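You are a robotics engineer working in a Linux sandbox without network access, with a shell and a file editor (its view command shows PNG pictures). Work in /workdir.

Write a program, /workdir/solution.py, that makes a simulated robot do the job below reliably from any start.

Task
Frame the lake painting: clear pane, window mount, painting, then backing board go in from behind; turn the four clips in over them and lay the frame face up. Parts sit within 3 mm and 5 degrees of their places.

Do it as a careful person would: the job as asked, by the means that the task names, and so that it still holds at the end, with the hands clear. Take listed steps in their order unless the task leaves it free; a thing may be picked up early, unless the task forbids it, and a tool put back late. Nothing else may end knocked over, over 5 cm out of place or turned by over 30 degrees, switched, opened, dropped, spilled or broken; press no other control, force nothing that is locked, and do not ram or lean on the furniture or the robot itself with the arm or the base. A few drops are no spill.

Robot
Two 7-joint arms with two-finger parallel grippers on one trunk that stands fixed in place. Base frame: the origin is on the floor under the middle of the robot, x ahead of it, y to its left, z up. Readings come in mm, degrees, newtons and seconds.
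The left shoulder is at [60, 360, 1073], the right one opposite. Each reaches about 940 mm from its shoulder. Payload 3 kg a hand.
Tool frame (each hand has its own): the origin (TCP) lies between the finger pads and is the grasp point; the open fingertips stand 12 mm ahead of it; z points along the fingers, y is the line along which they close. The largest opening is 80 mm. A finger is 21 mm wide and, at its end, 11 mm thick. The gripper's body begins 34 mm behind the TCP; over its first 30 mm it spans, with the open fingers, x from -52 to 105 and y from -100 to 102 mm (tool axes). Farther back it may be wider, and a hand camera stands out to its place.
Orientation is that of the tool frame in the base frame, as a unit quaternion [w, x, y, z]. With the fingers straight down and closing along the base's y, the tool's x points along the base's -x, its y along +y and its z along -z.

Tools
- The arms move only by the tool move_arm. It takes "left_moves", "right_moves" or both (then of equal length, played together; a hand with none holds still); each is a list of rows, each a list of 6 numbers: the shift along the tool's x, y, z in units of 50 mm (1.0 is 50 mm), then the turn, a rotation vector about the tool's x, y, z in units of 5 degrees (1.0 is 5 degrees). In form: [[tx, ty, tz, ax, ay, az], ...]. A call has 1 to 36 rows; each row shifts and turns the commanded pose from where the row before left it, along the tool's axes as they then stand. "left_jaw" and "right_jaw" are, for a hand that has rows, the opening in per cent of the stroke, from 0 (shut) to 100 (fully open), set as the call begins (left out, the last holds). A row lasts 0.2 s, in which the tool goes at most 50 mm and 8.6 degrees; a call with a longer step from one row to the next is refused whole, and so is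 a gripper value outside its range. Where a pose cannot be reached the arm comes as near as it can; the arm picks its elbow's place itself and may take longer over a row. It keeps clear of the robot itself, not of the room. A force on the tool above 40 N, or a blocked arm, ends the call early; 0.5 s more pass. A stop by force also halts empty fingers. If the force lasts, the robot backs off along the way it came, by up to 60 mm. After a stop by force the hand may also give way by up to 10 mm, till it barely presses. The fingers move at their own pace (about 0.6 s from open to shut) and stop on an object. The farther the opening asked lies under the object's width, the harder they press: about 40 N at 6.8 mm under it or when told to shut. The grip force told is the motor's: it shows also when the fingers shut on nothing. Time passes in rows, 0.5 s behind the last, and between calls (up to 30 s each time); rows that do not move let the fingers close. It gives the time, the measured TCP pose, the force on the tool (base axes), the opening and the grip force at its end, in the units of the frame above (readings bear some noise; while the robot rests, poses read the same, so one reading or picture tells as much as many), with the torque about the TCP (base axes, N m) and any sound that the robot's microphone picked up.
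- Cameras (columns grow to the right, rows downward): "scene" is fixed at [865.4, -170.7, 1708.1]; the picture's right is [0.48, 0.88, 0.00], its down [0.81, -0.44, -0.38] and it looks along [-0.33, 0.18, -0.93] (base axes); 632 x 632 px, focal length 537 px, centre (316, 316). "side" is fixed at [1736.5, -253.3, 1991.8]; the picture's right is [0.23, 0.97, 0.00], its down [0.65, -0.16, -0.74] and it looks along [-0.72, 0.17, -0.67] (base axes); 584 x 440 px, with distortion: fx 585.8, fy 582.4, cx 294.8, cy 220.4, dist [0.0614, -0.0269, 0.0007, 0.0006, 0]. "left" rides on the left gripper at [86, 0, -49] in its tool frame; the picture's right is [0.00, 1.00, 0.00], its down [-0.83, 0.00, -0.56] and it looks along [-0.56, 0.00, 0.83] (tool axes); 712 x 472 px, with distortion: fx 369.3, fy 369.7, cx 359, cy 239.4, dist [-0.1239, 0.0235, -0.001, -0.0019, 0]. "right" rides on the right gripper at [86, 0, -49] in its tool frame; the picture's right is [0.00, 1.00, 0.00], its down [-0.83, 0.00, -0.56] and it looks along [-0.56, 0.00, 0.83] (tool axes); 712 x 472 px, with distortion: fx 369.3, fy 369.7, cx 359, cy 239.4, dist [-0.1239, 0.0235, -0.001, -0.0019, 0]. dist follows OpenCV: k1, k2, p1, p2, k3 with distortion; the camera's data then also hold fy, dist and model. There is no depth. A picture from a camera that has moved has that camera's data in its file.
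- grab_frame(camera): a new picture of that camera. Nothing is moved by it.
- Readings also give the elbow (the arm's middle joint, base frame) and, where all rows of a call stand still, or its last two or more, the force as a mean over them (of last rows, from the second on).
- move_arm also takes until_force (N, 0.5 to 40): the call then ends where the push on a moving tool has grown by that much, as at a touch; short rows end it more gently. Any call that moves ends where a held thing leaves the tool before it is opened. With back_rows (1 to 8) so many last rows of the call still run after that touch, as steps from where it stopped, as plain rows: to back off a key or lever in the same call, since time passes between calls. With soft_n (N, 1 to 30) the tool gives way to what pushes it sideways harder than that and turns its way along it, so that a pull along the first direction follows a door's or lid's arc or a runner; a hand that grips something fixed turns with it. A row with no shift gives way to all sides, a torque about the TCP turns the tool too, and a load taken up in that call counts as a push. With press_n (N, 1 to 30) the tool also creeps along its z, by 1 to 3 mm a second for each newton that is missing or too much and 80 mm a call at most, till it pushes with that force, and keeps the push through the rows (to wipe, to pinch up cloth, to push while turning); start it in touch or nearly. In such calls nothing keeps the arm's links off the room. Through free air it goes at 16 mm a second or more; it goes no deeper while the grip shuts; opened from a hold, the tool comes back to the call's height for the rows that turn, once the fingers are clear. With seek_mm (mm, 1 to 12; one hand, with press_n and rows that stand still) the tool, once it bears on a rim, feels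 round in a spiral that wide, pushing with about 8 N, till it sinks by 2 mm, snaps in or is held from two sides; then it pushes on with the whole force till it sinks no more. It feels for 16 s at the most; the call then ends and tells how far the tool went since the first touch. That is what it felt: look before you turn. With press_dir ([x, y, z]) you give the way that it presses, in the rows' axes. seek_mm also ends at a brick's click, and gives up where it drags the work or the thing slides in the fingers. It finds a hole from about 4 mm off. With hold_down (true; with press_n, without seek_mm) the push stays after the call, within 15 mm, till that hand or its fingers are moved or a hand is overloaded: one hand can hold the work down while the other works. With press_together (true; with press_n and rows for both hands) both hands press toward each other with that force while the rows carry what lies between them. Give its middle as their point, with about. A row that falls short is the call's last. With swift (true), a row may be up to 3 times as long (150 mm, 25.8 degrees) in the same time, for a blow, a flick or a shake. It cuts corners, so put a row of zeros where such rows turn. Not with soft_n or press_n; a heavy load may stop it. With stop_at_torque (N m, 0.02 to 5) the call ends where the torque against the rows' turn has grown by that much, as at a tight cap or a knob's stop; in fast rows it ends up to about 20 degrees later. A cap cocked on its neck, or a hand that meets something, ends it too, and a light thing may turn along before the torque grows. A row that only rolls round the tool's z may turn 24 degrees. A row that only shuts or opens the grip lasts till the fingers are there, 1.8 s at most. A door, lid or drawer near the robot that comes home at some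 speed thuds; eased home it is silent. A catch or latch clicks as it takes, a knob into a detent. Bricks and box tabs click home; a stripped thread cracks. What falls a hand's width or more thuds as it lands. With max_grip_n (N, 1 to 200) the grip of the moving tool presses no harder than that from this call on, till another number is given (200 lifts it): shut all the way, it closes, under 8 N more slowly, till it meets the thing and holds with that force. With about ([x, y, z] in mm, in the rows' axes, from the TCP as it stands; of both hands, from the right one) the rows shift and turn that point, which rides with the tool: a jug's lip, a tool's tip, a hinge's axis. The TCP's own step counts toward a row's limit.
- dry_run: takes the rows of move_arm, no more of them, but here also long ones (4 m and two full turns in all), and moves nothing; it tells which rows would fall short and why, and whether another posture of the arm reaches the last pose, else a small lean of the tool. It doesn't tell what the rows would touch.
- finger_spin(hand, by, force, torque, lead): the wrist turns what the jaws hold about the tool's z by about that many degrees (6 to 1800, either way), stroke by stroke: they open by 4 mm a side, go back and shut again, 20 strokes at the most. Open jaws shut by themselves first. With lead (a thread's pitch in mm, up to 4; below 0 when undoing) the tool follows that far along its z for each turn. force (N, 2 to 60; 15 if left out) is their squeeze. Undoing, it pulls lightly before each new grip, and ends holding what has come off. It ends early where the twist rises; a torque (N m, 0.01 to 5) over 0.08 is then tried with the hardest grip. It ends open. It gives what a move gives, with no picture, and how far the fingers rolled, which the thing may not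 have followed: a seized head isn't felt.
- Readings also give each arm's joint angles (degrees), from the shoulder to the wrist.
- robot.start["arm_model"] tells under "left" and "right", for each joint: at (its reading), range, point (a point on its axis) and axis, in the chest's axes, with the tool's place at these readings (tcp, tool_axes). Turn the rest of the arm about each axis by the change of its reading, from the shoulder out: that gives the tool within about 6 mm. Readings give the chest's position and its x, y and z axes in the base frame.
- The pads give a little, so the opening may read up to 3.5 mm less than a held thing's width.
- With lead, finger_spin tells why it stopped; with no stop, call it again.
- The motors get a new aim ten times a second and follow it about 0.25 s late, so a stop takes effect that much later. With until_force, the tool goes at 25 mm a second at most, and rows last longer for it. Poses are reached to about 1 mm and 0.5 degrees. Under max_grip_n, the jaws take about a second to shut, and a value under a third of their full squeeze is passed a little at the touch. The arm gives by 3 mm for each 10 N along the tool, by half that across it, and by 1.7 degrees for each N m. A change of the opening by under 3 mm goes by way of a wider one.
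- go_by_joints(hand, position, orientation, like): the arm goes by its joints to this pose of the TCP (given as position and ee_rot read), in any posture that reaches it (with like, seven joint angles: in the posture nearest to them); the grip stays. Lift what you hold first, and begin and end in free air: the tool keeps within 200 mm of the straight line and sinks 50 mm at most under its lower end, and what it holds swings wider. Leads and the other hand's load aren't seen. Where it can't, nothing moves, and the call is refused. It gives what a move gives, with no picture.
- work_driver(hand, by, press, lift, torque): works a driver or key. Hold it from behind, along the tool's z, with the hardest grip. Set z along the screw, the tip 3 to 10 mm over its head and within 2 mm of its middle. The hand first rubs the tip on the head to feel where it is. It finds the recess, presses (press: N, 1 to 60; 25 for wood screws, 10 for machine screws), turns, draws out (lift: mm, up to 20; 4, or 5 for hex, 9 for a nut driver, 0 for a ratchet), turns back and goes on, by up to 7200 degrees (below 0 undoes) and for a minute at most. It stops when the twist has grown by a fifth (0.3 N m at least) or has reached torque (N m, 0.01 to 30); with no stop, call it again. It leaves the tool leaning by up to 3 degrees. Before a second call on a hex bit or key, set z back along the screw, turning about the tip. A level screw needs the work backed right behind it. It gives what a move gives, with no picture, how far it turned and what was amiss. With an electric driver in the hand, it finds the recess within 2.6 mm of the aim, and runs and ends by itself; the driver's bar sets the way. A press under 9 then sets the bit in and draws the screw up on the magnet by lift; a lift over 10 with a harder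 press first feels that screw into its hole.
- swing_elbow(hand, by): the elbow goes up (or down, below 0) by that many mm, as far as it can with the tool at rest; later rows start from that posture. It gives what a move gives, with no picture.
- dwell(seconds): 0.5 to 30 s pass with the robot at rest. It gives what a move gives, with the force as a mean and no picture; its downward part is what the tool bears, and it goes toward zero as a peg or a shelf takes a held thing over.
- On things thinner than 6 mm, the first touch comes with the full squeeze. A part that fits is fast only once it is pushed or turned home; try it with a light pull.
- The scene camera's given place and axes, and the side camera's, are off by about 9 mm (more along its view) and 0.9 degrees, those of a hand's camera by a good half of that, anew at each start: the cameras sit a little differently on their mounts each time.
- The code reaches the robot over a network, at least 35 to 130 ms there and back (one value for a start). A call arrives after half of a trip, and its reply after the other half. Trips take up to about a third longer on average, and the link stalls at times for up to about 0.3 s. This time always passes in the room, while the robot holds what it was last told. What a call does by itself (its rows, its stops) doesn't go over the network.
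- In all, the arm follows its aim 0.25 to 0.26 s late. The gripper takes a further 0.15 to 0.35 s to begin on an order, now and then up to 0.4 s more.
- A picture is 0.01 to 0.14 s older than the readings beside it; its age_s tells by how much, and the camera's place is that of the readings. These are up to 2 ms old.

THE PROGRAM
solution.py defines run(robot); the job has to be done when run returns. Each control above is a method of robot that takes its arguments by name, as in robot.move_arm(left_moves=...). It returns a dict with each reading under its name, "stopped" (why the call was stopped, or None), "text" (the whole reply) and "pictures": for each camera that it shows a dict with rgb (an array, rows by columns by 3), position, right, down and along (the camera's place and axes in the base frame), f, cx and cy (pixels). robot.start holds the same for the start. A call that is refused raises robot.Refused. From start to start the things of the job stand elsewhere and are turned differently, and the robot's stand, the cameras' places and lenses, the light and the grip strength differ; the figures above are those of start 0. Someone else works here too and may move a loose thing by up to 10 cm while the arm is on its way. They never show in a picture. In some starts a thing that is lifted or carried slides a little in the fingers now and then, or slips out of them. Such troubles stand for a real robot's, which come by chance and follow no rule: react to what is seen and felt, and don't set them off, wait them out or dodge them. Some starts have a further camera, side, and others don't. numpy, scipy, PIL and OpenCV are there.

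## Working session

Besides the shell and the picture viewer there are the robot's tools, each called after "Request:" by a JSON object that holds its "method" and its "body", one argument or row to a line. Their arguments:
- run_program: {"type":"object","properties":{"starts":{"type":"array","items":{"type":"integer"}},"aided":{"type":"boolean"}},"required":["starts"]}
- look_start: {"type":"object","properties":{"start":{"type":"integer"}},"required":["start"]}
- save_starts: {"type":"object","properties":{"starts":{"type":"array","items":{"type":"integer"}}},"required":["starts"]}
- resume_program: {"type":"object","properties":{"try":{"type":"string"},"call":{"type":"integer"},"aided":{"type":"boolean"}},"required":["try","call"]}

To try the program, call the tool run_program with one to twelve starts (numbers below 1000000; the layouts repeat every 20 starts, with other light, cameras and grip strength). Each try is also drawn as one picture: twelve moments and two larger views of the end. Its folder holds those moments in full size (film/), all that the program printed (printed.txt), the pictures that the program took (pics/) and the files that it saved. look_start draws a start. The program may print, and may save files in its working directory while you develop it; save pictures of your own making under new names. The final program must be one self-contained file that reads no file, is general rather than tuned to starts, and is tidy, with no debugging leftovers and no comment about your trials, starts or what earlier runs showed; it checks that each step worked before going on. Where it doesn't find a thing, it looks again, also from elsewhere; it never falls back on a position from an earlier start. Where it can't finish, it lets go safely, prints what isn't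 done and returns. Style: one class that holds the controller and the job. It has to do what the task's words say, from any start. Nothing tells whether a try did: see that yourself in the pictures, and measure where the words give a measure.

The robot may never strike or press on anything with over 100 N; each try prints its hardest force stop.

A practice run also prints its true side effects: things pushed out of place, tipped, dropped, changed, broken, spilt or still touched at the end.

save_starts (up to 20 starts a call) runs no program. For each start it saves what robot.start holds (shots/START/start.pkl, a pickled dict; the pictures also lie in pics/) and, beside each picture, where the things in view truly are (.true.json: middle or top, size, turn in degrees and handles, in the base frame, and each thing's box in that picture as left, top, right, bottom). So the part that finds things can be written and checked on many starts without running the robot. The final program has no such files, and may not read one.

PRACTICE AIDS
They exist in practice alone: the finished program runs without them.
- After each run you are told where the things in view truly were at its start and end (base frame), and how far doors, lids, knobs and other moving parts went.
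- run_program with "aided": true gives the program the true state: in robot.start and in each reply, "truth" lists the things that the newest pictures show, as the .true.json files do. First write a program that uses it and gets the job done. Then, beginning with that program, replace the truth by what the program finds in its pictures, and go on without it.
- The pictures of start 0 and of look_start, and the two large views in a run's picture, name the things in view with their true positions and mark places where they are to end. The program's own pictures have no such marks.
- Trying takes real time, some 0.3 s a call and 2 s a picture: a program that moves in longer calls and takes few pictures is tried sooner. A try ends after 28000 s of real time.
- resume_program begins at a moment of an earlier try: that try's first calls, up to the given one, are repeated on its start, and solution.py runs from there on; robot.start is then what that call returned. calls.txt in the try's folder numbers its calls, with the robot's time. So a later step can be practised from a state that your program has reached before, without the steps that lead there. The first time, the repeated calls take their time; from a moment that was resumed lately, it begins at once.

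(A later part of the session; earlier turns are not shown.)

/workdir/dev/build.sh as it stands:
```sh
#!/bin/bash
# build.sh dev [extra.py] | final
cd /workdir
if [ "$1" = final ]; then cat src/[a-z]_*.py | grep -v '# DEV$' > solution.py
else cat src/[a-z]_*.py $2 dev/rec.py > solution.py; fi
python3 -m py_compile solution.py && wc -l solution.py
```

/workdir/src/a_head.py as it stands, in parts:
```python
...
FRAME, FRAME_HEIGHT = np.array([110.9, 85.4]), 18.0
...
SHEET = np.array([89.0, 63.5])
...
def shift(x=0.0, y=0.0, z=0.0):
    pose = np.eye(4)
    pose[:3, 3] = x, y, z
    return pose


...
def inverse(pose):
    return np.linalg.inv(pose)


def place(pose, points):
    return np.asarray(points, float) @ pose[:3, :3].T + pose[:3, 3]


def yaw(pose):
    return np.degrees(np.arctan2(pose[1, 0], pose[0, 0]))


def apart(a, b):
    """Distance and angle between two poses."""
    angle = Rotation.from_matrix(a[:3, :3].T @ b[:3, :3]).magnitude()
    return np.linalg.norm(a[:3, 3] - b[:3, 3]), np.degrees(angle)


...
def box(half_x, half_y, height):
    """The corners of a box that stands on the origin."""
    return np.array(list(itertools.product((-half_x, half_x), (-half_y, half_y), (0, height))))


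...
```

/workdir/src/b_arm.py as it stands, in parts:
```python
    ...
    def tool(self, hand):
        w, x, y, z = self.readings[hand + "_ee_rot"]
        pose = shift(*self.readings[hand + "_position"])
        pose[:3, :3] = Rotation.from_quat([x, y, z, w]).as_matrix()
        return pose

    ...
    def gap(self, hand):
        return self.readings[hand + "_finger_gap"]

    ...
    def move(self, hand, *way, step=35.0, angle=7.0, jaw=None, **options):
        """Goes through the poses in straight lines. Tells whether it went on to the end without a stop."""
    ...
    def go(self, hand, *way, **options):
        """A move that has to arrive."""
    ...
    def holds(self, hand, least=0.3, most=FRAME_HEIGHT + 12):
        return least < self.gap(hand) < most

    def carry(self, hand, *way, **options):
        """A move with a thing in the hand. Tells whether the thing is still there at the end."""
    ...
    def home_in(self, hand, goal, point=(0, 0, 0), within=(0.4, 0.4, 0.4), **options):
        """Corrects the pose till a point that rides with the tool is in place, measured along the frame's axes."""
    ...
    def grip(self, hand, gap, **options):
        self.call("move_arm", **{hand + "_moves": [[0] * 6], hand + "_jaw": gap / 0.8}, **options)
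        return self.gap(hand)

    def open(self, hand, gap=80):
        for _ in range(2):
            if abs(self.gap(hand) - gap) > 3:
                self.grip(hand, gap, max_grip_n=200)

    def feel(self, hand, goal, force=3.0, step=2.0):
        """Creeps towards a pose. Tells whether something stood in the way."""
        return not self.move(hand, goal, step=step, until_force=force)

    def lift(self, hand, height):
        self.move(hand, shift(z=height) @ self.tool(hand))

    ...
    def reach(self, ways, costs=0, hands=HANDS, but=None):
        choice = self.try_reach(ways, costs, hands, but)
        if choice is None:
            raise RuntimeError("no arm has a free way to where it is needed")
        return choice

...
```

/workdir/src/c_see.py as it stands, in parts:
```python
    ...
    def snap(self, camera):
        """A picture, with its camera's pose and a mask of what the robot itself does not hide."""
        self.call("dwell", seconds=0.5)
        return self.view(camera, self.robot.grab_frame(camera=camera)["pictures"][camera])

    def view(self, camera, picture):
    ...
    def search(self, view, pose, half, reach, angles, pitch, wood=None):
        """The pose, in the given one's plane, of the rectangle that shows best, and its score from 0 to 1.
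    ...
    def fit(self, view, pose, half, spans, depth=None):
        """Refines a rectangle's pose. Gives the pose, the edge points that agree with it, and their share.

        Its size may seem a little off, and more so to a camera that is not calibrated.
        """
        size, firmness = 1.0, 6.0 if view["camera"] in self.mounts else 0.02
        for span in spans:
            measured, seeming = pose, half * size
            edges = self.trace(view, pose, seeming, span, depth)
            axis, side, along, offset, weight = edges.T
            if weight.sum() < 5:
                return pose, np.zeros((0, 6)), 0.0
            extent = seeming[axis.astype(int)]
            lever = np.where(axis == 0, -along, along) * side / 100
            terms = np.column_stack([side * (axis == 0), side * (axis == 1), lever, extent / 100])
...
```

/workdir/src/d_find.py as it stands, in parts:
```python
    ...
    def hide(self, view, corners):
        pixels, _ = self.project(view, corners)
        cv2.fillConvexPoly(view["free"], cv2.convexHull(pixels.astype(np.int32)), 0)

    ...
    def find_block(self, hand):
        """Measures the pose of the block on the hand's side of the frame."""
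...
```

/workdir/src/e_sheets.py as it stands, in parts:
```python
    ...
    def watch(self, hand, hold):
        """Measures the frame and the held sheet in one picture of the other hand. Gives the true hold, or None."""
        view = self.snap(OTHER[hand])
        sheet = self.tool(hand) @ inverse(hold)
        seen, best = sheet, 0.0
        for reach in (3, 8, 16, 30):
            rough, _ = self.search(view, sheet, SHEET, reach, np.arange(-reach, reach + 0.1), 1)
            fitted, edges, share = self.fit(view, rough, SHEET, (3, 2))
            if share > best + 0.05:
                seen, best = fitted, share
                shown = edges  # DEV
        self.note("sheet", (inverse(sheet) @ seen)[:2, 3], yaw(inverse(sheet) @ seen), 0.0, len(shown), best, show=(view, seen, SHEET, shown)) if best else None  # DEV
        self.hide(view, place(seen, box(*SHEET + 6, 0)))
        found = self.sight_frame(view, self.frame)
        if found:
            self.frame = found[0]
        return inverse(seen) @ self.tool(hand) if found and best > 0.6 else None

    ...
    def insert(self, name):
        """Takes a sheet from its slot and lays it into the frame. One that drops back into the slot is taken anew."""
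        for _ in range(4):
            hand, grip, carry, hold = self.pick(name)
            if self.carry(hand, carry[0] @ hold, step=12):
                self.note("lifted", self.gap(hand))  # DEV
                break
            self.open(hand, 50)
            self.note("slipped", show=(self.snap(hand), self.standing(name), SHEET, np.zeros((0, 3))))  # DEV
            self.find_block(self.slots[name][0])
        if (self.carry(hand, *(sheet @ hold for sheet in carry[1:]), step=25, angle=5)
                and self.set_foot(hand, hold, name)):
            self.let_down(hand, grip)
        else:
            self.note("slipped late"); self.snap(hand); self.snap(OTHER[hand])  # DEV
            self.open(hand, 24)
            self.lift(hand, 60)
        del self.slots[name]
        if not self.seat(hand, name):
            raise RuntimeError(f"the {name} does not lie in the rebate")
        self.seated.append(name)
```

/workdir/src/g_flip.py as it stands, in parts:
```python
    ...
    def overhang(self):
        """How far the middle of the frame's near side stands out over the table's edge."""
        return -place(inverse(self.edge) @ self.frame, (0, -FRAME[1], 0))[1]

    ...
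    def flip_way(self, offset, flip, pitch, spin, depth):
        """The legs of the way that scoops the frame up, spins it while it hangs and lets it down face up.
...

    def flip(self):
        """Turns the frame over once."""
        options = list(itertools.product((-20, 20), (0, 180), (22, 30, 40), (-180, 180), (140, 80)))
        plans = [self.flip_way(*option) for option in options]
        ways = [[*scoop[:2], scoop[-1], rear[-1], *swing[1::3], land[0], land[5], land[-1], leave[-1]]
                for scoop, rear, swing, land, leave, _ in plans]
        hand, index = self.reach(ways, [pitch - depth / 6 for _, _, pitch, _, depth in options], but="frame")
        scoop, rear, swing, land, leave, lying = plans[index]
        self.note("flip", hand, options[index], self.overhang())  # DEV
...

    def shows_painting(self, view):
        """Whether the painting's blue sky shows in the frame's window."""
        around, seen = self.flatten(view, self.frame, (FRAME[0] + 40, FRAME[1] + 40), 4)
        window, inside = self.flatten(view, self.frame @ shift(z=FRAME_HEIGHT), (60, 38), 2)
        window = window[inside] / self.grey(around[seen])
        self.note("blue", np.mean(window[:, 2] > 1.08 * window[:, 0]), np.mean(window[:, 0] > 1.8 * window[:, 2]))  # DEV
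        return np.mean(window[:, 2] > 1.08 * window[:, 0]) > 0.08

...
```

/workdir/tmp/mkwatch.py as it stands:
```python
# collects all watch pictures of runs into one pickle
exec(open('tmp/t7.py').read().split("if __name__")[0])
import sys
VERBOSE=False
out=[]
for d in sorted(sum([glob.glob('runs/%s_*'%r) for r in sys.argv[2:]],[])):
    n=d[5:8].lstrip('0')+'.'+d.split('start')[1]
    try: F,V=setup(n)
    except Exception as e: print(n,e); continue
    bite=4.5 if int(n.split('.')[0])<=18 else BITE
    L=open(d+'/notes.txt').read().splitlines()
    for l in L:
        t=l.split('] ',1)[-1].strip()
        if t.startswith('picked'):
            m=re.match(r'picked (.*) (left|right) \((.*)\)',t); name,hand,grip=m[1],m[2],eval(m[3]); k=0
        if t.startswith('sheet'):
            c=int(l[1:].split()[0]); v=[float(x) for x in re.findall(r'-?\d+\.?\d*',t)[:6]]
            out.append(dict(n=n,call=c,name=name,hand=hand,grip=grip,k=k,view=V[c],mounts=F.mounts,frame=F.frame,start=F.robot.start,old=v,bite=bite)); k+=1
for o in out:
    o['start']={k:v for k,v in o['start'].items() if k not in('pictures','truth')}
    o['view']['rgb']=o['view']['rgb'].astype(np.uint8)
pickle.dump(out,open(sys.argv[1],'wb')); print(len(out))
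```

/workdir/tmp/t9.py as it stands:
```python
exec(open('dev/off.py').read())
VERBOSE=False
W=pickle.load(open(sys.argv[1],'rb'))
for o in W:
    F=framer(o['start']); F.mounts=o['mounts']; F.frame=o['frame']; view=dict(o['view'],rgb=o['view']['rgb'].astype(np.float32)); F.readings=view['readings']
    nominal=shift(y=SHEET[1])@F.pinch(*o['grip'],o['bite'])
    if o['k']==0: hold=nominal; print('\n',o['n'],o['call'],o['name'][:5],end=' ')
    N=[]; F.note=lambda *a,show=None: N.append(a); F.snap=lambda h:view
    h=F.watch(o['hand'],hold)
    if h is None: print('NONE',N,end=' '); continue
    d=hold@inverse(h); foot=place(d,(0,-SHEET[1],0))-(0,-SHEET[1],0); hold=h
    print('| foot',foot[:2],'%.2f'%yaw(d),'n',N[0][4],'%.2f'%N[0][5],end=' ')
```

View /workdir/tmp/v.png

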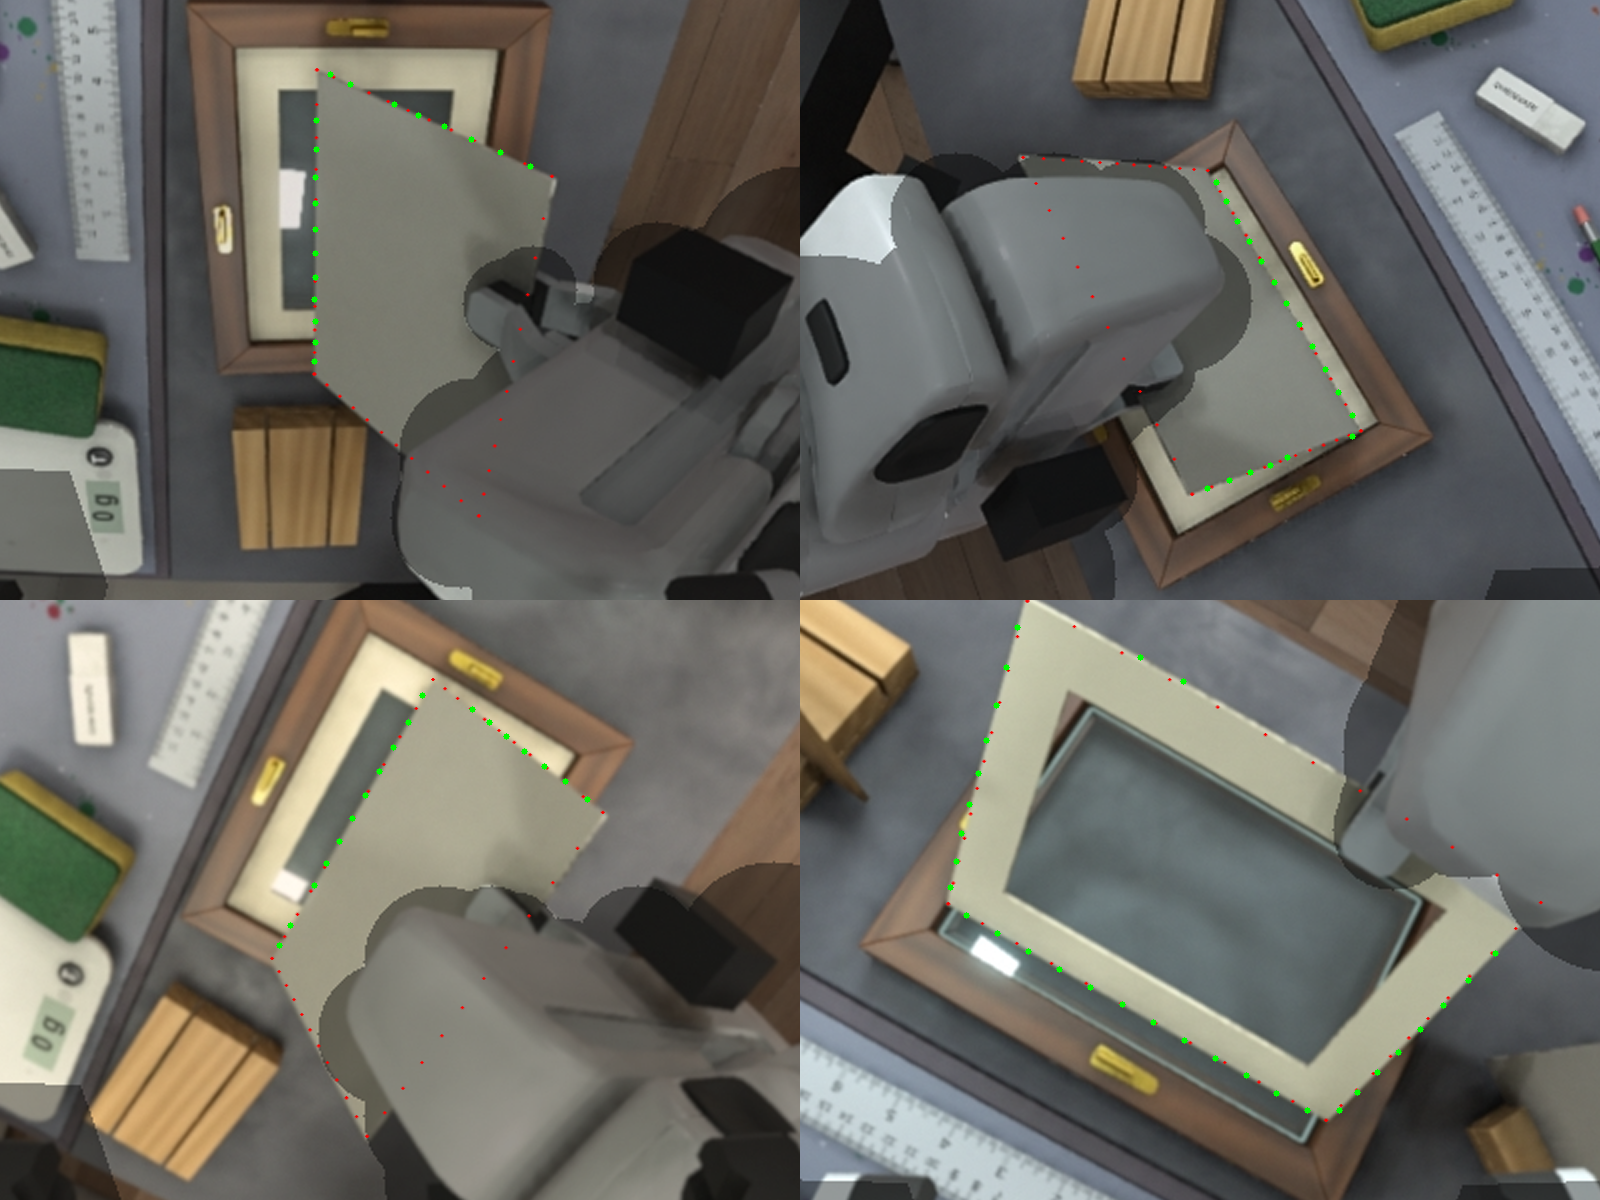

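```bash
cd /workdir && python3 - <<'EOF'
p='src/c_see.py'; s=open(p).read()
s=s.replace('''        Its size may seem a little off, and more so to a camera that is not calibrated.
        """
        size, firmness = 1.0, 6.0 if view["camera"] in self.mounts else 0.02
''','''        Its size may seem off to a camera that is not calibrated, and once the frame may lie on its clips.
        """
        size, firmness = 1.0, 6.0 if view["camera"] in self.mounts and not self.clips_turned else 0.02
''')
open(p,'w').write(s)
p='src/e_sheets.py'; s=open(p).read()
old=s[s.index("        seen, best = sheet, 0.0"):s.index("        self.hide(view, place(seen, box(*SHEET + 6, 0)))")]
new='''        roughs = [self.search(view, sheet, SHEET, reach, np.arange(-reach, reach + 0.1), 1)[0] for reach in (3, 8, 16, 30)]
        fits = [self.fit(view, rough, SHEET, (3, 2)) for rough in roughs]
        scores = [share - apart(fitted, sheet)[0] / 100 for fitted, _, share in fits]
        seen = fits[np.argmax(scores)][0]
        _, shown, share = fits[np.argmax(scores)]; self.note("sheet", (inverse(sheet) @ seen)[:2, 3], yaw(inverse(sheet) @ seen), max(scores), len(shown), share, show=(view, seen, SHEET, shown))  # DEV
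'''
s=s.replace(old,new).replace("if found and best > 0.6 else None","if found and max(scores) > 0.5 else None")
s=s.replace('''            self.find_block(self.slots[name][0])
        if (self.carry''','''            self.find_block(self.slots[name][0])
        else:
            raise RuntimeError(f"the {name} keeps slipping out of the fingers")
        if (self.carry''')
open(p,'w').write(s)

p='src/g_flip.py'; s=open(p).read()
old=s[s.index("    def flip(self):"):s.index("    def shows_painting")]
new='''    def scoop_up(self, hand, scoop):
        """Brings the lower finger under the frame's near side, raises that side and grips it. Tells whether it holds."""
        self.open(hand, 50)
        self.home_in(hand, scoop[0], within=(1, 1, 1))
        top = self.frame @ shift(z=FRAME_HEIGHT); view = self.snap(hand); f, e, s = self.fit(view, top, FRAME, (4, 2.5), FRAME_HEIGHT); self.note("check", apart(f, top), s, show=(view, f, FRAME, e))  # DEV
        if self.feel(hand, scoop[1], 4, 5):
            self.move(hand, scoop[0])
            return False
        self.home_in(hand, scoop[1], within=(1, 0.8, 1))
        self.go(hand, *scoop[2:], step=8)
        self.grip(hand, 0)
        self.note("frame gripped", self.gap(hand), self.readings[hand + "_grasp_force"], self.readings[hand + "_contact_force"])  # DEV
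        if self.holds(hand, FRAME_HEIGHT - 4, FRAME_HEIGHT + 2):
            return True
        self.open(hand, 50)
        self.move(hand, *scoop[::-1], step=8)
        return False

    def lay_down(self, hand, land, leave):
        """Sets the held frame on its lower edge and lets it down in a light grip. Tells whether it was held till then."""
        self.feel(hand, land[0], 2, 2)
        early = self.tool(hand)[2, 3] - land[0][2, 3]
        self.note("landed", early)  # DEV
        steep = [shift(z=early * (1 - k / 6)) @ pose for k, pose in enumerate(land[:6])]
        if not (self.holds(hand) and self.carry(hand, *steep, step=12, angle=4)):
            return False
        self.move(hand, *land[6:], step=8, max_grip_n=14)
        self.note("low", self.gap(hand), self.readings[hand + "_grasp_force"])  # DEV
        if not self.holds(hand):
            return False
        self.move(hand, leave[0], jaw=self.gap(hand) + 7, max_grip_n=200)
        self.move(hand, leave[1], step=2.5)
        self.move(hand, leave[2])
        return True

    def flip(self):
        """Turns the frame over once. Gives the hand that did it."""
        options = list(itertools.product((-20, 20), (0, 180), (22, 30, 40), (-180, 180), (140, 80)))
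        plans = [self.flip_way(*option) for option in options]
        ways = [[*scoop[:2], scoop[-1], rear[-1], *swing[1::3], land[0], land[5], land[-1], leave[-1]]
                for scoop, rear, swing, land, leave, _ in plans]
        hand, index = self.reach(ways, [pitch - depth / 6 for _, _, pitch, _, depth in options], but="frame")
        scoop, rear, swing, land, leave, lying = plans[index]
        self.note("flip", hand, options[index], self.overhang())  # DEV
        if not self.scoop_up(hand, scoop):
            return hand
        if (self.carry(hand, *rear, step=12, angle=4) and self.carry(hand, *swing, step=20, angle=6)
                and self.lay_down(hand, land, leave)):
            self.frame = lying
        else:
            self.note("slipped frame"); self.snap(hand); self.snap("scene")  # DEV
            self.open(hand, 40)
            self.move(hand, self.tool(hand) @ shift(z=-50), step=10)
            self.lift(hand, 60)
        return hand

'''
s=s.replace(old,new); open(p,'w').write(s)
EOF
dev/build.sh dev && python3 tmp/t9.py tmp/watch.pkl | grep -c NONE
```

```text
1324 solution.py
0
```

Request:
{"method": "run_program", "body": {
  "starts": [40,41,42,43,44,45,46,47,48,49,50,51]
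}}

```text
start 40: the program ran to its end; ended at 624 s after 404 calls; force stops 0; side effects: none; picture: runs/019_start40/film.png
truly, at the start (base frame, mm): picture frame middle [673.0, 25.0, 769.0], turned -45.0 degrees; clear pane middle [491.0, 190.0, 829.0], turned -43.0 degrees; window mount middle [813.0, -158.0, 829.0], turned -44.0 degrees; lake painting middle [521.0, 222.0, 829.0], turned -43.0 degrees; backing board middle [843.0, -126.0, 829.0], turned -44.0 degrees; kitchen scale tare button middle [650.0, 289.0, 779.0], slid to -0.0 (shut 0.0, open 2.0); kitchen scale middle [672.0, 389.0, 769.0], turned -45.0 degrees; sponge middle [728.0, 271.0, 776.0]; slotted block middle [503.0, 204.0, 771.0], turned -43.0 degrees; water mister trigger middle [807.0, 602.0, 940.0], turned to -0.0 degrees (shut 0.0, open 20.0); left frame clip middle [599.0, 93.0, 782.0], turned to 0.0 degrees (shut 0.0, open 90.0); water mister middle [799.0, 573.0, 872.0], turned -105.0 degrees; eraser middle [810.0, 202.0, 766.0], turned -20.0 degrees; back frame clip middle [623.0, -31.0, 782.0], turned to 0.0 degrees (shut 0.0, open 90.0); front frame clip middle [723.0, 81.0, 782.0], turned to 0.0 degrees (shut 0.0, open 90.0); right frame clip middle [747.0, -44.0, 782.0], turned to 0.0 degrees (shut 0.0, open 90.0)
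truly, at the end (base frame, mm): picture frame middle [660.0, 13.0, 779.0], turned 136.0 degrees; clear pane middle [661.0, 14.0, 778.0], turned 136.0 degrees; window mount middle [661.0, 14.0, 776.0], turned 136.0 degrees; lake painting middle [661.0, 14.0, 774.0], turned 136.0 degrees; backing board middle [660.0, 15.0, 771.0], turned 136.0 degrees; water mister trigger middle [807.0, 602.0, 940.0], turned to -0.0 degrees (shut 0.0, open 20.0); kitchen scale middle [672.0, 389.0, 769.0], turned -45.0 degrees; water mister middle [799.0, 573.0, 872.0], turned -105.0 degrees
truly, parts that move: kitchen scale tare button slides from 0 (shut) to 2 (open) mm: -0 at the start, -0 to -0 on the way, -0 at the end; water mister trigger turns from 0 (shut) to 20 (open) degrees: -0 at the start, -0 to -0 on the way, -0 at the end; left frame clip turns from 0 (shut) to 90 (open) degrees: 0 at the start, 0 to 90 on the way, 90 at the end; back frame clip turns from 0 (shut) to 90 (open) degrees: 0 at the start, 0 to 89.9 on the way, 89 at the end; front frame clip turns from 0 (shut) to 90 (open) degrees: 0 at the start, 0 to 89.5 on the way, 89.2 at the end; right frame clip turns from 0 (shut) to 90 (open) degrees: 0 at the start, 0 to 89.4 on the way, 89.4 at the end
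The painting is framed.

start 41: the program ran to its end; ended at 666 s after 402 calls; force stops 0; side effects: none; picture: runs/019_start41/film.png
truly, at the start (base frame, mm): 
truly, at the end (base frame, mm): picture frame middle [731.0, 3.0, 779.0], turned 91.0 degrees; clear pane middle [732.0, 3.0, 778.0], turned 91.0 degrees; window mount middle [732.0, 2.0, 776.0], turned 91.0 degrees; lake painting middle [732.0, 2.0, 774.0], turned 91.0 degrees; backing board middle [732.0, 4.0, 771.0], turned 91.0 degrees
truly, parts that move: right frame clip turns from 0 (shut) to 90 (open) degrees: 0 at the start, 0 to 90 on the way, 90 at the end; back frame clip turns from 0 (shut) to 90 (open) degrees: 0 at the start, 0 to 90 on the way, 89.1 at the end; front frame clip turns from 0 (shut) to 90 (open) degrees: 0 at the start, 0 to 90 on the way, 89.4 at the end; left frame clip turns from 0 (shut) to 90 (open) degrees: 0 at the start, 0 to 89.9 on the way, 89.8 at the end; kitchen scale tare button slides from 0 (shut) to 2 (open) mm: -0 at the start, -0 to -0 on the way, -0 at the end
The painting is framed.

start 42: the program ran to its end; ended at 598 s after 374 calls; force stops 0; side effects: none; picture: runs/019_start42/film.png
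truly, at the start (base frame, mm): 
truly, at the end (base frame, mm): picture frame middle [545.0, -77.0, 779.0], turned 135.0 degrees; clear pane middle [545.0, -77.0, 778.0], turned 135.0 degrees; window mount middle [546.0, -77.0, 776.0], turned 135.0 degrees; lake painting middle [545.0, -76.0, 774.0], turned 135.0 degrees; backing board middle [546.0, -77.0, 771.0], turned 135.0 degrees; water mister middle [657.0, 502.0, 872.0], turned -105.0 degrees; kitchen scale middle [530.0, 318.0, 769.0], turned -45.0 degrees
truly, parts that move: back frame clip turns from 0 (shut) to 90 (open) degrees: 0 at the start, 0 to 90 on the way, 89.8 at the end; left frame clip turns from 0 (shut) to 90 (open) degrees: 0 at the start, 0 to 89.3 on the way, 89.2 at the end; front frame clip turns from 0 (shut) to 90 (open) degrees: 0 at the start, 0 to 90 on the way, 90 at the end; right frame clip turns from 0 (shut) to 90 (open) degrees: 0 at the start, 0 to 90 on the way, 90 at the end; kitchen scale tare button slides from 0 (shut) to 2 (open) mm: -0 at the start, -0 to -0 on the way, -0 at the end; water mister trigger turns from 0 (shut) to 20 (open) degrees: -0 at the start, -0 to -0 on the way, -0 at the end
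The painting is framed.

start 43: the program ran to its end; ended at 278 s after 200 calls; force stops 0; side effects: none; picture: runs/019_start43/film.png
truly, at the start (base frame, mm): picture frame middle [577.0, -64.0, 769.0], turned -39.0 degrees; clear pane middle [416.0, 91.0, 829.0], turned -40.0 degrees; window mount middle [739.0, -246.0, 829.0], turned -42.0 degrees; lake painting middle [444.0, 125.0, 829.0], turned -40.0 degrees; backing board middle [768.0, -214.0, 829.0], turned -42.0 degrees; kitchen scale tare button middle [544.0, 183.0, 779.0], slid to -0.0 (shut 0.0, open 2.0); sponge middle [622.0, 165.0, 776.0]; kitchen scale middle [566.0, 283.0, 769.0], turned -45.0 degrees; slotted block middle [428.0, 105.0, 771.0], turned -40.0 degrees; front frame clip middle [621.0, -3.0, 782.0], turned to 0.0 degrees (shut 0.0, open 90.0); eraser middle [704.0, 95.0, 766.0], turned -20.0 degrees; left frame clip middle [496.0, -4.0, 782.0], turned to 0.0 degrees (shut 0.0, open 90.0); back frame clip middle [533.0, -125.0, 782.0], turned to 0.0 degrees (shut 0.0, open 90.0); water mister middle [693.0, 467.0, 872.0], turned -105.0 degrees; steel ruler middle [757.0, -35.0, 761.0], turned -43.0 degrees; water mister trigger middle [701.0, 496.0, 940.0], turned to -0.0 degrees (shut 0.0, open 20.0)
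truly, at the end (base frame, mm): picture frame middle [578.0, -61.0, 769.0], turned -39.0 degrees; clear pane middle [578.0, -60.0, 769.0], turned -39.0 degrees; window mount middle [578.0, -60.0, 771.0], turned -39.0 degrees; lake painting middle [570.0, -92.0, 786.0], turned -46.0 degrees; backing board middle [769.0, -214.0, 829.0], turned -42.0 degrees; back frame clip middle [534.0, -122.0, 782.0], turned to -0.0 degrees (shut 0.0, open 90.0); right frame clip middle [659.0, -121.0, 782.0], turned to -0.0 degrees (shut 0.0, open 90.0); left frame clip middle [498.0, -1.0, 782.0], turned to 0.0 degrees (shut 0.0, open 90.0); front frame clip middle [623.0, 0.0, 782.0], turned to 0.0 degrees (shut 0.0, open 90.0); slotted block middle [752.0, -232.0, 771.0], turned -42.0 degrees; steel ruler middle [757.0, -35.0, 761.0], turned -43.0 degrees; pencil middle [803.0, -18.0, 763.0], turned -48.0 degrees; slotted block middle [428.0, 105.0, 771.0], turned -40.0 degrees; eraser middle [704.0, 95.0, 766.0], turned -20.0 degrees; sponge middle [622.0, 165.0, 776.0]; kitchen scale tare button middle [544.0, 183.0, 779.0], slid to -0.0 (shut 0.0, open 2.0)
truly, parts that move: kitchen scale tare button slides from 0 (shut) to 2 (open) mm: -0 at the start, -0 to -0 on the way, -0 at the end; front frame clip turns from 0 (shut) to 90 (open) degrees: 0 at the start, 0 to 0 on the way, 0 at the end; left frame clip turns from 0 (shut) to 90 (open) degrees: 0 at the start, 0 to 0 on the way, 0 at the end; back frame clip turns from 0 (shut) to 90 (open) degrees: 0 at the start, 0 to 0 on the way, -0 at the end; water mister trigger turns from 0 (shut) to 20 (open) degrees: -0 at the start, -0 to -0 on the way, -0 at the end; right frame clip turns from 0 (shut) to 90 (open) degrees: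 0 at the start, 0 to 0 on the way, -0 at the end
Stopped: the painting does not go into the rebate.
Not done: the painting is not in the frame; the backing board is not in the frame; the clips are not all turned in; the frame does not lie face up.

start 44: the program ran to its end; ended at 115 s after 80 calls; force stops 0; side effects: none; picture: runs/019_start44/film.png
truly, at the start (base frame, mm): picture frame middle [711.0, 41.0, 769.0], turned -47.0 degrees; clear pane middle [523.0, 223.0, 829.0], turned -43.0 degrees; window mount middle [835.0, -166.0, 829.0], turned -56.0 degrees; lake painting middle [553.0, 255.0, 829.0], turned -43.0 degrees; backing board middle [871.0, -142.0, 829.0], turned -56.0 degrees; slotted block middle [535.0, 236.0, 771.0], turned -43.0 degrees; left frame clip middle [639.0, 111.0, 782.0], turned to 0.0 degrees (shut 0.0, open 90.0); kitchen scale tare button middle [650.0, 289.0, 779.0], slid to -0.0 (shut 0.0, open 2.0); sponge middle [728.0, 271.0, 776.0]; back frame clip middle [659.0, -14.0, 782.0], turned to 0.0 degrees (shut 0.0, open 90.0); kitchen scale middle [672.0, 389.0, 769.0], turned -45.0 degrees; front frame clip middle [763.0, 95.0, 782.0], turned to 0.0 degrees (shut 0.0, open 90.0); eraser middle [810.0, 202.0, 766.0], turned -20.0 degrees
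truly, at the end (base frame, mm): picture frame middle [711.0, 41.0, 769.0], turned -47.0 degrees; clear pane middle [523.0, 223.0, 829.0], turned -43.0 degrees; window mount middle [835.0, -166.0, 829.0], turned -56.0 degrees; lake painting middle [553.0, 255.0, 829.0], turned -43.0 degrees; backing board middle [871.0, -142.0, 829.0], turned -56.0 degrees; left frame clip middle [639.0, 111.0, 782.0], turned to 0.0 degrees (shut 0.0, open 90.0)
truly, parts that move: left frame clip turns from 0 (shut) to 90 (open) degrees: 0 at the start, 0 to 0 on the way, 0 at the end; kitchen scale tare button slides from 0 (shut) to 2 (open) mm: -0 at the start, -0 to -0 on the way, -0 at the end; back frame clip turns from 0 (shut) to 90 (open) degrees: 0 at the start, 0 to 0 on the way, 0 at the end; front frame clip turns from 0 (shut) to 90 (open) degrees: 0 at the start, 0 to 0 on the way, 0 at the end; right frame clip turns from 0 (shut) to 90 (open) degrees: 0 at the start, 0 to 0 on the way, 0 at the end
Stopped: no block is to be seen to the left of the frame.
Not done: the clear pane is not in the frame; the window mount is not in the frame; the painting is not in the frame; the backing board is not in the frame; the clips are not all turned in; the frame does not lie face up.

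start 45: the program ran to its end; ended at 593 s after 375 calls; force stops 0; side effects: none; picture: runs/019_start45/film.png
truly, at the start (base frame, mm): picture frame middle [583.0, 28.0, 769.0], turned -49.0 degrees; clear pane middle [311.0, 179.0, 829.0], turned -79.0 degrees; window mount middle [697.0, -203.0, 829.0], turned -47.0 degrees; lake painting middle [354.0, 187.0, 829.0], turned -79.0 degrees; backing board middle [729.0, -172.0, 829.0], turned -47.0 degrees; kitchen scale tare button middle [508.0, 289.0, 779.0], slid to -0.0 (shut 0.0, open 2.0); sponge middle [586.0, 271.0, 776.0]; kitchen scale middle [530.0, 389.0, 769.0], turned -45.0 degrees; left frame clip middle [514.0, 101.0, 782.0], turned to 0.0 degrees (shut 0.0, open 90.0); back frame clip middle [529.0, -24.0, 782.0], turned to 0.0 degrees (shut 0.0, open 90.0); eraser middle [668.0, 202.0, 766.0], turned -20.0 degrees; slotted block middle [710.0, -190.0, 771.0], turned -47.0 degrees; water mister trigger middle [665.0, 603.0, 940.0], turned to -0.0 degrees (shut 0.0, open 20.0); right frame clip middle [652.0, -45.0, 782.0], turned to 0.0 degrees (shut 0.0, open 90.0); slotted block middle [329.0, 183.0, 771.0], turned -79.0 degrees; front frame clip middle [637.0, 81.0, 782.0], turned to 0.0 degrees (shut 0.0, open 90.0)
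truly, at the end (base frame, mm): picture frame middle [547.0, -11.0, 779.0], turned 136.0 degrees; clear pane middle [548.0, -10.0, 778.0], turned 136.0 degrees; window mount middle [548.0, -10.0, 776.0], turned 136.0 degrees; lake painting middle [547.0, -10.0, 774.0], turned 136.0 degrees; backing board middle [548.0, -10.0, 771.0], turned 136.0 degrees; water mister middle [657.0, 573.0, 872.0], turned -105.0 degrees; kitchen scale middle [530.0, 389.0, 769.0], turned -45.0 degrees; kitchen scale tare button middle [508.0, 289.0, 779.0], slid to -0.0 (shut 0.0, open 2.0)
truly, parts that move: kitchen scale tare button slides from 0 (shut) to 2 (open) mm: -0 at the start, -0 to -0 on the way, -0 at the end; left frame clip turns from 0 (shut) to 90 (open) degrees: 0 at the start, 0 to 90 on the way, 89.9 at the end; back frame clip turns from 0 (shut) to 90 (open) degrees: 0 at the start, 0 to 90 on the way, 89.8 at the end; water mister trigger turns from 0 (shut) to 20 (open) degrees: -0 at the start, -0 to -0 on the way, -0 at the end; right frame clip turns from 0 (shut) to 90 (open) degrees: 0 at the start, 0 to 90 on the way, 90 at the end; front frame clip turns from 0 (shut) to 90 (open) degrees: 0 at the start, 0 to 90 on the way, 89.6 at the end
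The painting is framed.

start 46: the program ran to its end; ended at 584 s after 377 calls; force stops 0; side effects: none; picture: runs/019_start46/film.png
truly, at the start (base frame, mm): picture frame middle [568.0, -27.0, 769.0], turned -41.0 degrees; clear pane middle [436.0, 178.0, 829.0], turned -78.0 degrees; window mount middle [764.0, -238.0, 829.0], turned -23.0 degrees; lake painting middle [479.0, 187.0, 829.0], turned -78.0 degrees; backing board middle [781.0, -198.0, 829.0], turned -23.0 degrees; kitchen scale tare button middle [544.0, 254.0, 779.0], slid to -0.0 (shut 0.0, open 2.0); sponge middle [622.0, 236.0, 776.0]; slotted block middle [454.0, 182.0, 771.0], turned -78.0 degrees; kitchen scale middle [566.0, 354.0, 769.0], turned -45.0 degrees; eraser middle [704.0, 166.0, 766.0], turned -20.0 degrees; front frame clip middle [614.0, 33.0, 782.0], turned to 0.0 degrees (shut 0.0, open 90.0); left frame clip middle [489.0, 36.0, 782.0], turned to 0.0 degrees (shut 0.0, open 90.0); back frame clip middle [522.0, -86.0, 782.0], turned to 0.0 degrees (shut 0.0, open 90.0); right frame clip middle [647.0, -89.0, 782.0], turned to 0.0 degrees (shut 0.0, open 90.0); steel ruler middle [757.0, 35.0, 761.0], turned -43.0 degrees; water mister trigger middle [701.0, 567.0, 940.0], turned to -0.0 degrees (shut 0.0, open 20.0)
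truly, at the end (base frame, mm): picture frame middle [567.0, -31.0, 779.0], turned 136.0 degrees; clear pane middle [567.0, -30.0, 778.0], turned 136.0 degrees; window mount middle [568.0, -30.0, 776.0], turned 136.0 degrees; lake painting middle [567.0, -30.0, 774.0], turned 136.0 degrees; backing board middle [568.0, -30.0, 771.0], turned 136.0 degrees; water mister trigger middle [701.0, 567.0, 940.0], turned to -0.0 degrees (shut 0.0, open 20.0); water mister middle [693.0, 537.0, 872.0], turned -105.0 degrees; kitchen scale middle [566.0, 354.0, 769.0], turned -45.0 degrees; kitchen scale tare button middle [544.0, 254.0, 779.0], slid to -0.0 (shut 0.0, open 2.0)
truly, parts that move: kitchen scale tare button slides from 0 (shut) to 2 (open) mm: -0 at the start, -0 to -0 on the way, -0 at the end; front frame clip turns from 0 (shut) to 90 (open) degrees: 0 at the start, 0 to 90 on the way, 90 at the end; left frame clip turns from 0 (shut) to 90 (open) degrees: 0 at the start, 0 to 89.4 on the way, 89.4 at the end; back frame clip turns from 0 (shut) to 90 (open) degrees: 0 at the start, 0 to 90 on the way, 89.6 at the end; right frame clip turns from 0 (shut) to 90 (open) degrees: 0 at the start, 0 to 90 on the way, 90 at the end; water mister trigger turns from 0 (shut) to 20 (open) degrees: -0 at the start, -0 to -0 on the way, -0 at the end
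The painting is framed.

start 47: the program ran to its end; ended at 597 s after 385 calls; force stops 0; side effects: none; picture: runs/019_start47/film.png
truly, at the start (base frame, mm): 
truly, at the end (base frame, mm): picture frame middle [537.0, -6.0, 779.0], turned 136.0 degrees; clear pane middle [538.0, -6.0, 778.0], turned 136.0 degrees; window mount middle [538.0, -6.0, 776.0], turned 136.0 degrees; lake painting middle [538.0, -6.0, 774.0], turned 136.0 degrees; backing board middle [539.0, -6.0, 771.0], turned 136.0 degrees; water mister middle [657.0, 573.0, 872.0], turned -105.0 degrees; kitchen scale middle [530.0, 389.0, 769.0], turned -45.0 degrees; kitchen scale tare button middle [508.0, 289.0, 779.0], slid to -0.0 (shut 0.0, open 2.0)
truly, parts that move: back frame clip turns from 0 (shut) to 90 (open) degrees: 0 at the start, 0 to 90 on the way, 89.9 at the end; left frame clip turns from 0 (shut) to 90 (open) degrees: 0 at the start, 0 to 90 on the way, 90 at the end; front frame clip turns from 0 (shut) to 90 (open) degrees: 0 at the start, 0 to 89.8 on the way, 89.8 at the end; right frame clip turns from 0 (shut) to 90 (open) degrees: 0 at the start, 0 to 90 on the way, 90 at the end; kitchen scale tare button slides from 0 (shut) to 2 (open) mm: -0 at the start, -0 to -0 on the way, -0 at the end; water mister trigger turns from 0 (shut) to 20 (open) degrees: -0 at the start, -0 to -0 on the way, -0 at the end
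The painting is framed.

start 48: the program ran to its end; ended at 634 s after 392 calls; force stops 0; side effects: none; picture: runs/019_start48/film.png
truly, at the start (base frame, mm): 
truly, at the end (base frame, mm): picture frame middle [530.0, -64.0, 779.0], turned 135.0 degrees; clear pane middle [531.0, -63.0, 778.0], turned 135.0 degrees; window mount middle [530.0, -63.0, 776.0], turned 135.0 degrees; lake painting middle [530.0, -62.0, 774.0], turned 135.0 degrees; backing board middle [531.0, -64.0, 771.0], turned 135.0 degrees; water mister middle [657.0, 502.0, 872.0], turned -105.0 degrees; kitchen scale middle [530.0, 318.0, 769.0], turned -45.0 degrees
truly, parts that move: back frame clip turns from 0 (shut) to 90 (open) degrees: 0 at the start, 0 to 89.6 on the way, 88.3 at the end; left frame clip turns from 0 (shut) to 90 (open) degrees: 0 at the start, 0 to 89.9 on the way, 89.9 at the end; front frame clip turns from 0 (shut) to 90 (open) degrees: 0 at the start, 0 to 90 on the way, 89.7 at the end; right frame clip turns from 0 (shut) to 90 (open) degrees: 0 at the start, 0 to 90 on the way, 89.9 at the end; kitchen scale tare button slides from 0 (shut) to 2 (open) mm: -0 at the start, -0 to -0 on the way, -0 at the end
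The painting is framed.

start 49: the program ran to its end; ended at 574 s after 360 calls; force stops 0; side effects: none; picture: runs/019_start49/film.png
truly, at the start (base frame, mm): picture frame middle [610.0, -67.0, 769.0], turned -48.0 degrees; clear pane middle [459.0, 89.0, 829.0], turned -14.0 degrees; window mount middle [796.0, -322.0, 829.0], turned -41.0 degrees; lake painting middle [469.0, 132.0, 829.0], turned -14.0 degrees; backing board middle [825.0, -289.0, 829.0], turned -41.0 degrees; kitchen scale tare button middle [614.0, 183.0, 779.0], slid to -0.0 (shut 0.0, open 2.0); sponge middle [692.0, 165.0, 776.0]; front frame clip middle [662.0, -13.0, 782.0], turned to 0.0 degrees (shut 0.0, open 90.0); left frame clip middle [539.0, 4.0, 782.0], turned to 0.0 degrees (shut 0.0, open 90.0); eraser middle [774.0, 96.0, 766.0], turned -20.0 degrees; slotted block middle [463.0, 107.0, 771.0], turned -14.0 degrees; kitchen scale middle [636.0, 283.0, 769.0], turned -45.0 degrees; back frame clip middle [557.0, -121.0, 782.0], turned to 0.0 degrees (shut 0.0, open 90.0); right frame clip middle [680.0, -138.0, 782.0], turned to 0.0 degrees (shut 0.0, open 90.0); steel ruler middle [827.0, -35.0, 761.0], turned -43.0 degrees; pencil middle [874.0, -18.0, 763.0], turned -48.0 degrees
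truly, at the end (base frame, mm): picture frame middle [602.0, -69.0, 779.0], turned 136.0 degrees; clear pane middle [602.0, -68.0, 778.0], turned 136.0 degrees; window mount middle [602.0, -68.0, 776.0], turned 136.0 degrees; lake painting middle [603.0, -68.0, 774.0], turned 136.0 degrees; backing board middle [603.0, -69.0, 771.0], turned 136.0 degrees; water mister middle [763.0, 467.0, 872.0], turned -105.0 degrees
truly, parts that move: kitchen scale tare button slides from 0 (shut) to 2 (open) mm: -0 at the start, -0 to -0 on the way, -0 at the end; front frame clip turns from 0 (shut) to 90 (open) degrees: 0 at the start, 0 to 90 on the way, 90 at the end; left frame clip turns from 0 (shut) to 90 (open) degrees: 0 at the start, 0 to 90 on the way, 90 at the end; back frame clip turns from 0 (shut) to 90 (open) degrees: 0 at the start, 0 to 90 on the way, 89.1 at the end; right frame clip turns from 0 (shut) to 90 (open) degrees: 0 at the start, 0 to 89.5 on the way, 89.5 at the end; water mister trigger turns from 0 (shut) to 20 (open) degrees: -0 at the start, -0 to -0 on the way, -0 at the end
The painting is framed.

start 50: the program ran to its end; ended at 628 s after 380 calls; force stops 0; side effects: none; picture: runs/019_start50/film.png
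truly, at the start (base frame, mm): picture frame middle [682.0, -8.0, 769.0], turned -47.0 degrees; clear pane middle [532.0, 173.0, 829.0], turned -52.0 degrees; window mount middle [803.0, -289.0, 829.0], turned -43.0 degrees; lake painting middle [566.0, 201.0, 829.0], turned -52.0 degrees; backing board middle [833.0, -257.0, 829.0], turned -43.0 degrees; kitchen scale tare button middle [650.0, 218.0, 779.0], slid to -0.0 (shut 0.0, open 2.0); slotted block middle [546.0, 185.0, 771.0], turned -52.0 degrees; kitchen scale middle [672.0, 318.0, 769.0], turned -45.0 degrees; sponge middle [728.0, 200.0, 776.0]; left frame clip middle [610.0, 62.0, 782.0], turned to 0.0 degrees (shut 0.0, open 90.0); front frame clip middle [734.0, 46.0, 782.0], turned to 0.0 degrees (shut 0.0, open 90.0); eraser middle [810.0, 131.0, 766.0], turned -20.0 degrees; water mister middle [799.0, 502.0, 872.0], turned -105.0 degrees; water mister trigger middle [807.0, 532.0, 940.0], turned to -0.0 degrees (shut 0.0, open 20.0); back frame clip middle [630.0, -63.0, 782.0], turned to 0.0 degrees (shut 0.0, open 90.0); slotted block middle [816.0, -276.0, 771.0], turned -43.0 degrees
truly, at the end (base frame, mm): picture frame middle [650.0, -41.0, 779.0], turned 137.0 degrees; clear pane middle [652.0, -41.0, 778.0], turned 137.0 degrees; window mount middle [651.0, -41.0, 776.0], turned 137.0 degrees; lake painting middle [651.0, -40.0, 774.0], turned 137.0 degrees; backing board middle [651.0, -40.0, 771.0], turned 137.0 degrees; water mister middle [799.0, 502.0, 872.0], turned -105.0 degrees
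truly, parts that move: kitchen scale tare button slides from 0 (shut) to 2 (open) mm: -0 at the start, -0 to -0 on the way, -0 at the end; left frame clip turns from 0 (shut) to 90 (open) degrees: 0 at the start, 0 to 89.9 on the way, 89.9 at the end; front frame clip turns from 0 (shut) to 90 (open) degrees: 0 at the start, 0 to 90 on the way, 89.8 at the end; water mister trigger turns from 0 (shut) to 20 (open) degrees: -0 at the start, -0 to -0 on the way, -0 at the end; back frame clip turns from 0 (shut) to 90 (open) degrees: 0 at the start, 0 to 90 on the way, 88.8 at the end; right frame clip turns from 0 (shut) to 90 (open) degrees: 0 at the start, 0 to 89.8 on the way, 89.7 at the end
The painting is framed.

start 51: the program ran to its end; ended at 300 s after 207 calls; force stops 0; side effects: none; picture: runs/019_start51/film.png
truly, at the start (base frame, mm): picture frame middle [514.0, -45.0, 769.0], turned -38.0 degrees; clear pane middle [382.0, 168.0, 829.0], turned -48.0 degrees; window mount middle [692.0, -247.0, 829.0], turned -59.0 degrees; lake painting middle [415.0, 197.0, 829.0], turned -48.0 degrees; backing board middle [730.0, -224.0, 829.0], turned -59.0 degrees; sponge middle [586.0, 201.0, 776.0]; kitchen scale tare button middle [508.0, 219.0, 779.0], slid to -0.0 (shut 0.0, open 2.0); kitchen scale middle [530.0, 318.0, 769.0], turned -45.0 degrees; eraser middle [668.0, 131.0, 766.0], turned -20.0 degrees; slotted block middle [708.0, -237.0, 771.0], turned -59.0 degrees; water mister middle [657.0, 502.0, 872.0], turned -105.0 degrees; front frame clip middle [558.0, 16.0, 782.0], turned to 0.0 degrees (shut 0.0, open 90.0); slotted block middle [396.0, 180.0, 771.0], turned -48.0 degrees; right frame clip middle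 [596.0, -104.0, 782.0], turned to 0.0 degrees (shut 0.0, open 90.0); back frame clip middle [471.0, -107.0, 782.0], turned to 0.0 degrees (shut 0.0, open 90.0); left frame clip middle [433.0, 14.0, 782.0], turned to 0.0 degrees (shut 0.0, open 90.0)
truly, at the end (base frame, mm): picture frame middle [515.0, -45.0, 769.0], turned -38.0 degrees; clear pane middle [515.0, -44.0, 769.0], turned -38.0 degrees; window mount middle [516.0, -45.0, 771.0], turned -38.0 degrees; lake painting middle [507.0, 96.0, 827.0], turned -47.0 degrees; backing board middle [730.0, -224.0, 829.0], turned -59.0 degrees; back frame clip middle [472.0, -106.0, 782.0], turned to 0.0 degrees (shut 0.0, open 90.0); right frame clip middle [597.0, -104.0, 782.0], turned to 0.0 degrees (shut 0.0, open 90.0); front frame clip middle [558.0, 17.0, 782.0], turned to 0.0 degrees (shut 0.0, open 90.0); left frame clip middle [434.0, 14.0, 782.0], turned to 0.0 degrees (shut 0.0, open 90.0); steel ruler middle [721.0, 0.0, 761.0], turned -43.0 degrees; slotted block middle [708.0, -237.0, 771.0], turned -59.0 degrees; eraser middle [668.0, 131.0, 766.0], turned -20.0 degrees; pencil middle [768.0, 18.0, 763.0], turned -48.0 degrees; slotted block middle [396.0, 180.0, 771.0], turned -48.0 degrees; sponge middle [586.0, 201.0, 776.0]; kitchen scale tare button middle [508.0, 219.0, 779.0], slid to -0.0 (shut 0.0, open 2.0)
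truly, parts that move: kitchen scale tare button slides from 0 (shut) to 2 (open) mm: -0 at the start, -0 to -0 on the way, -0 at the end; front frame clip turns from 0 (shut) to 90 (open) degrees: 0 at the start, 0 to 0 on the way, 0 at the end; right frame clip turns from 0 (shut) to 90 (open) degrees: 0 at the start, 0 to 0 on the way, 0 at the end; back frame clip turns from 0 (shut) to 90 (open) degrees: 0 at the start, 0 to 0 on the way, 0 at the end; left frame clip turns from 0 (shut) to 90 (open) degrees: 0 at the start, 0 to 0 on the way, 0 at the end; water mister trigger turns from 0 (shut) to 20 (open) degrees: -0 at the start, -0 to -0 on the way, -0 at the end
Stopped: the painting does not lie in the rebate.
Not done: the painting is not in the frame; the backing board is not in the frame; the clips are not all turned in; the frame does not lie face up.
```

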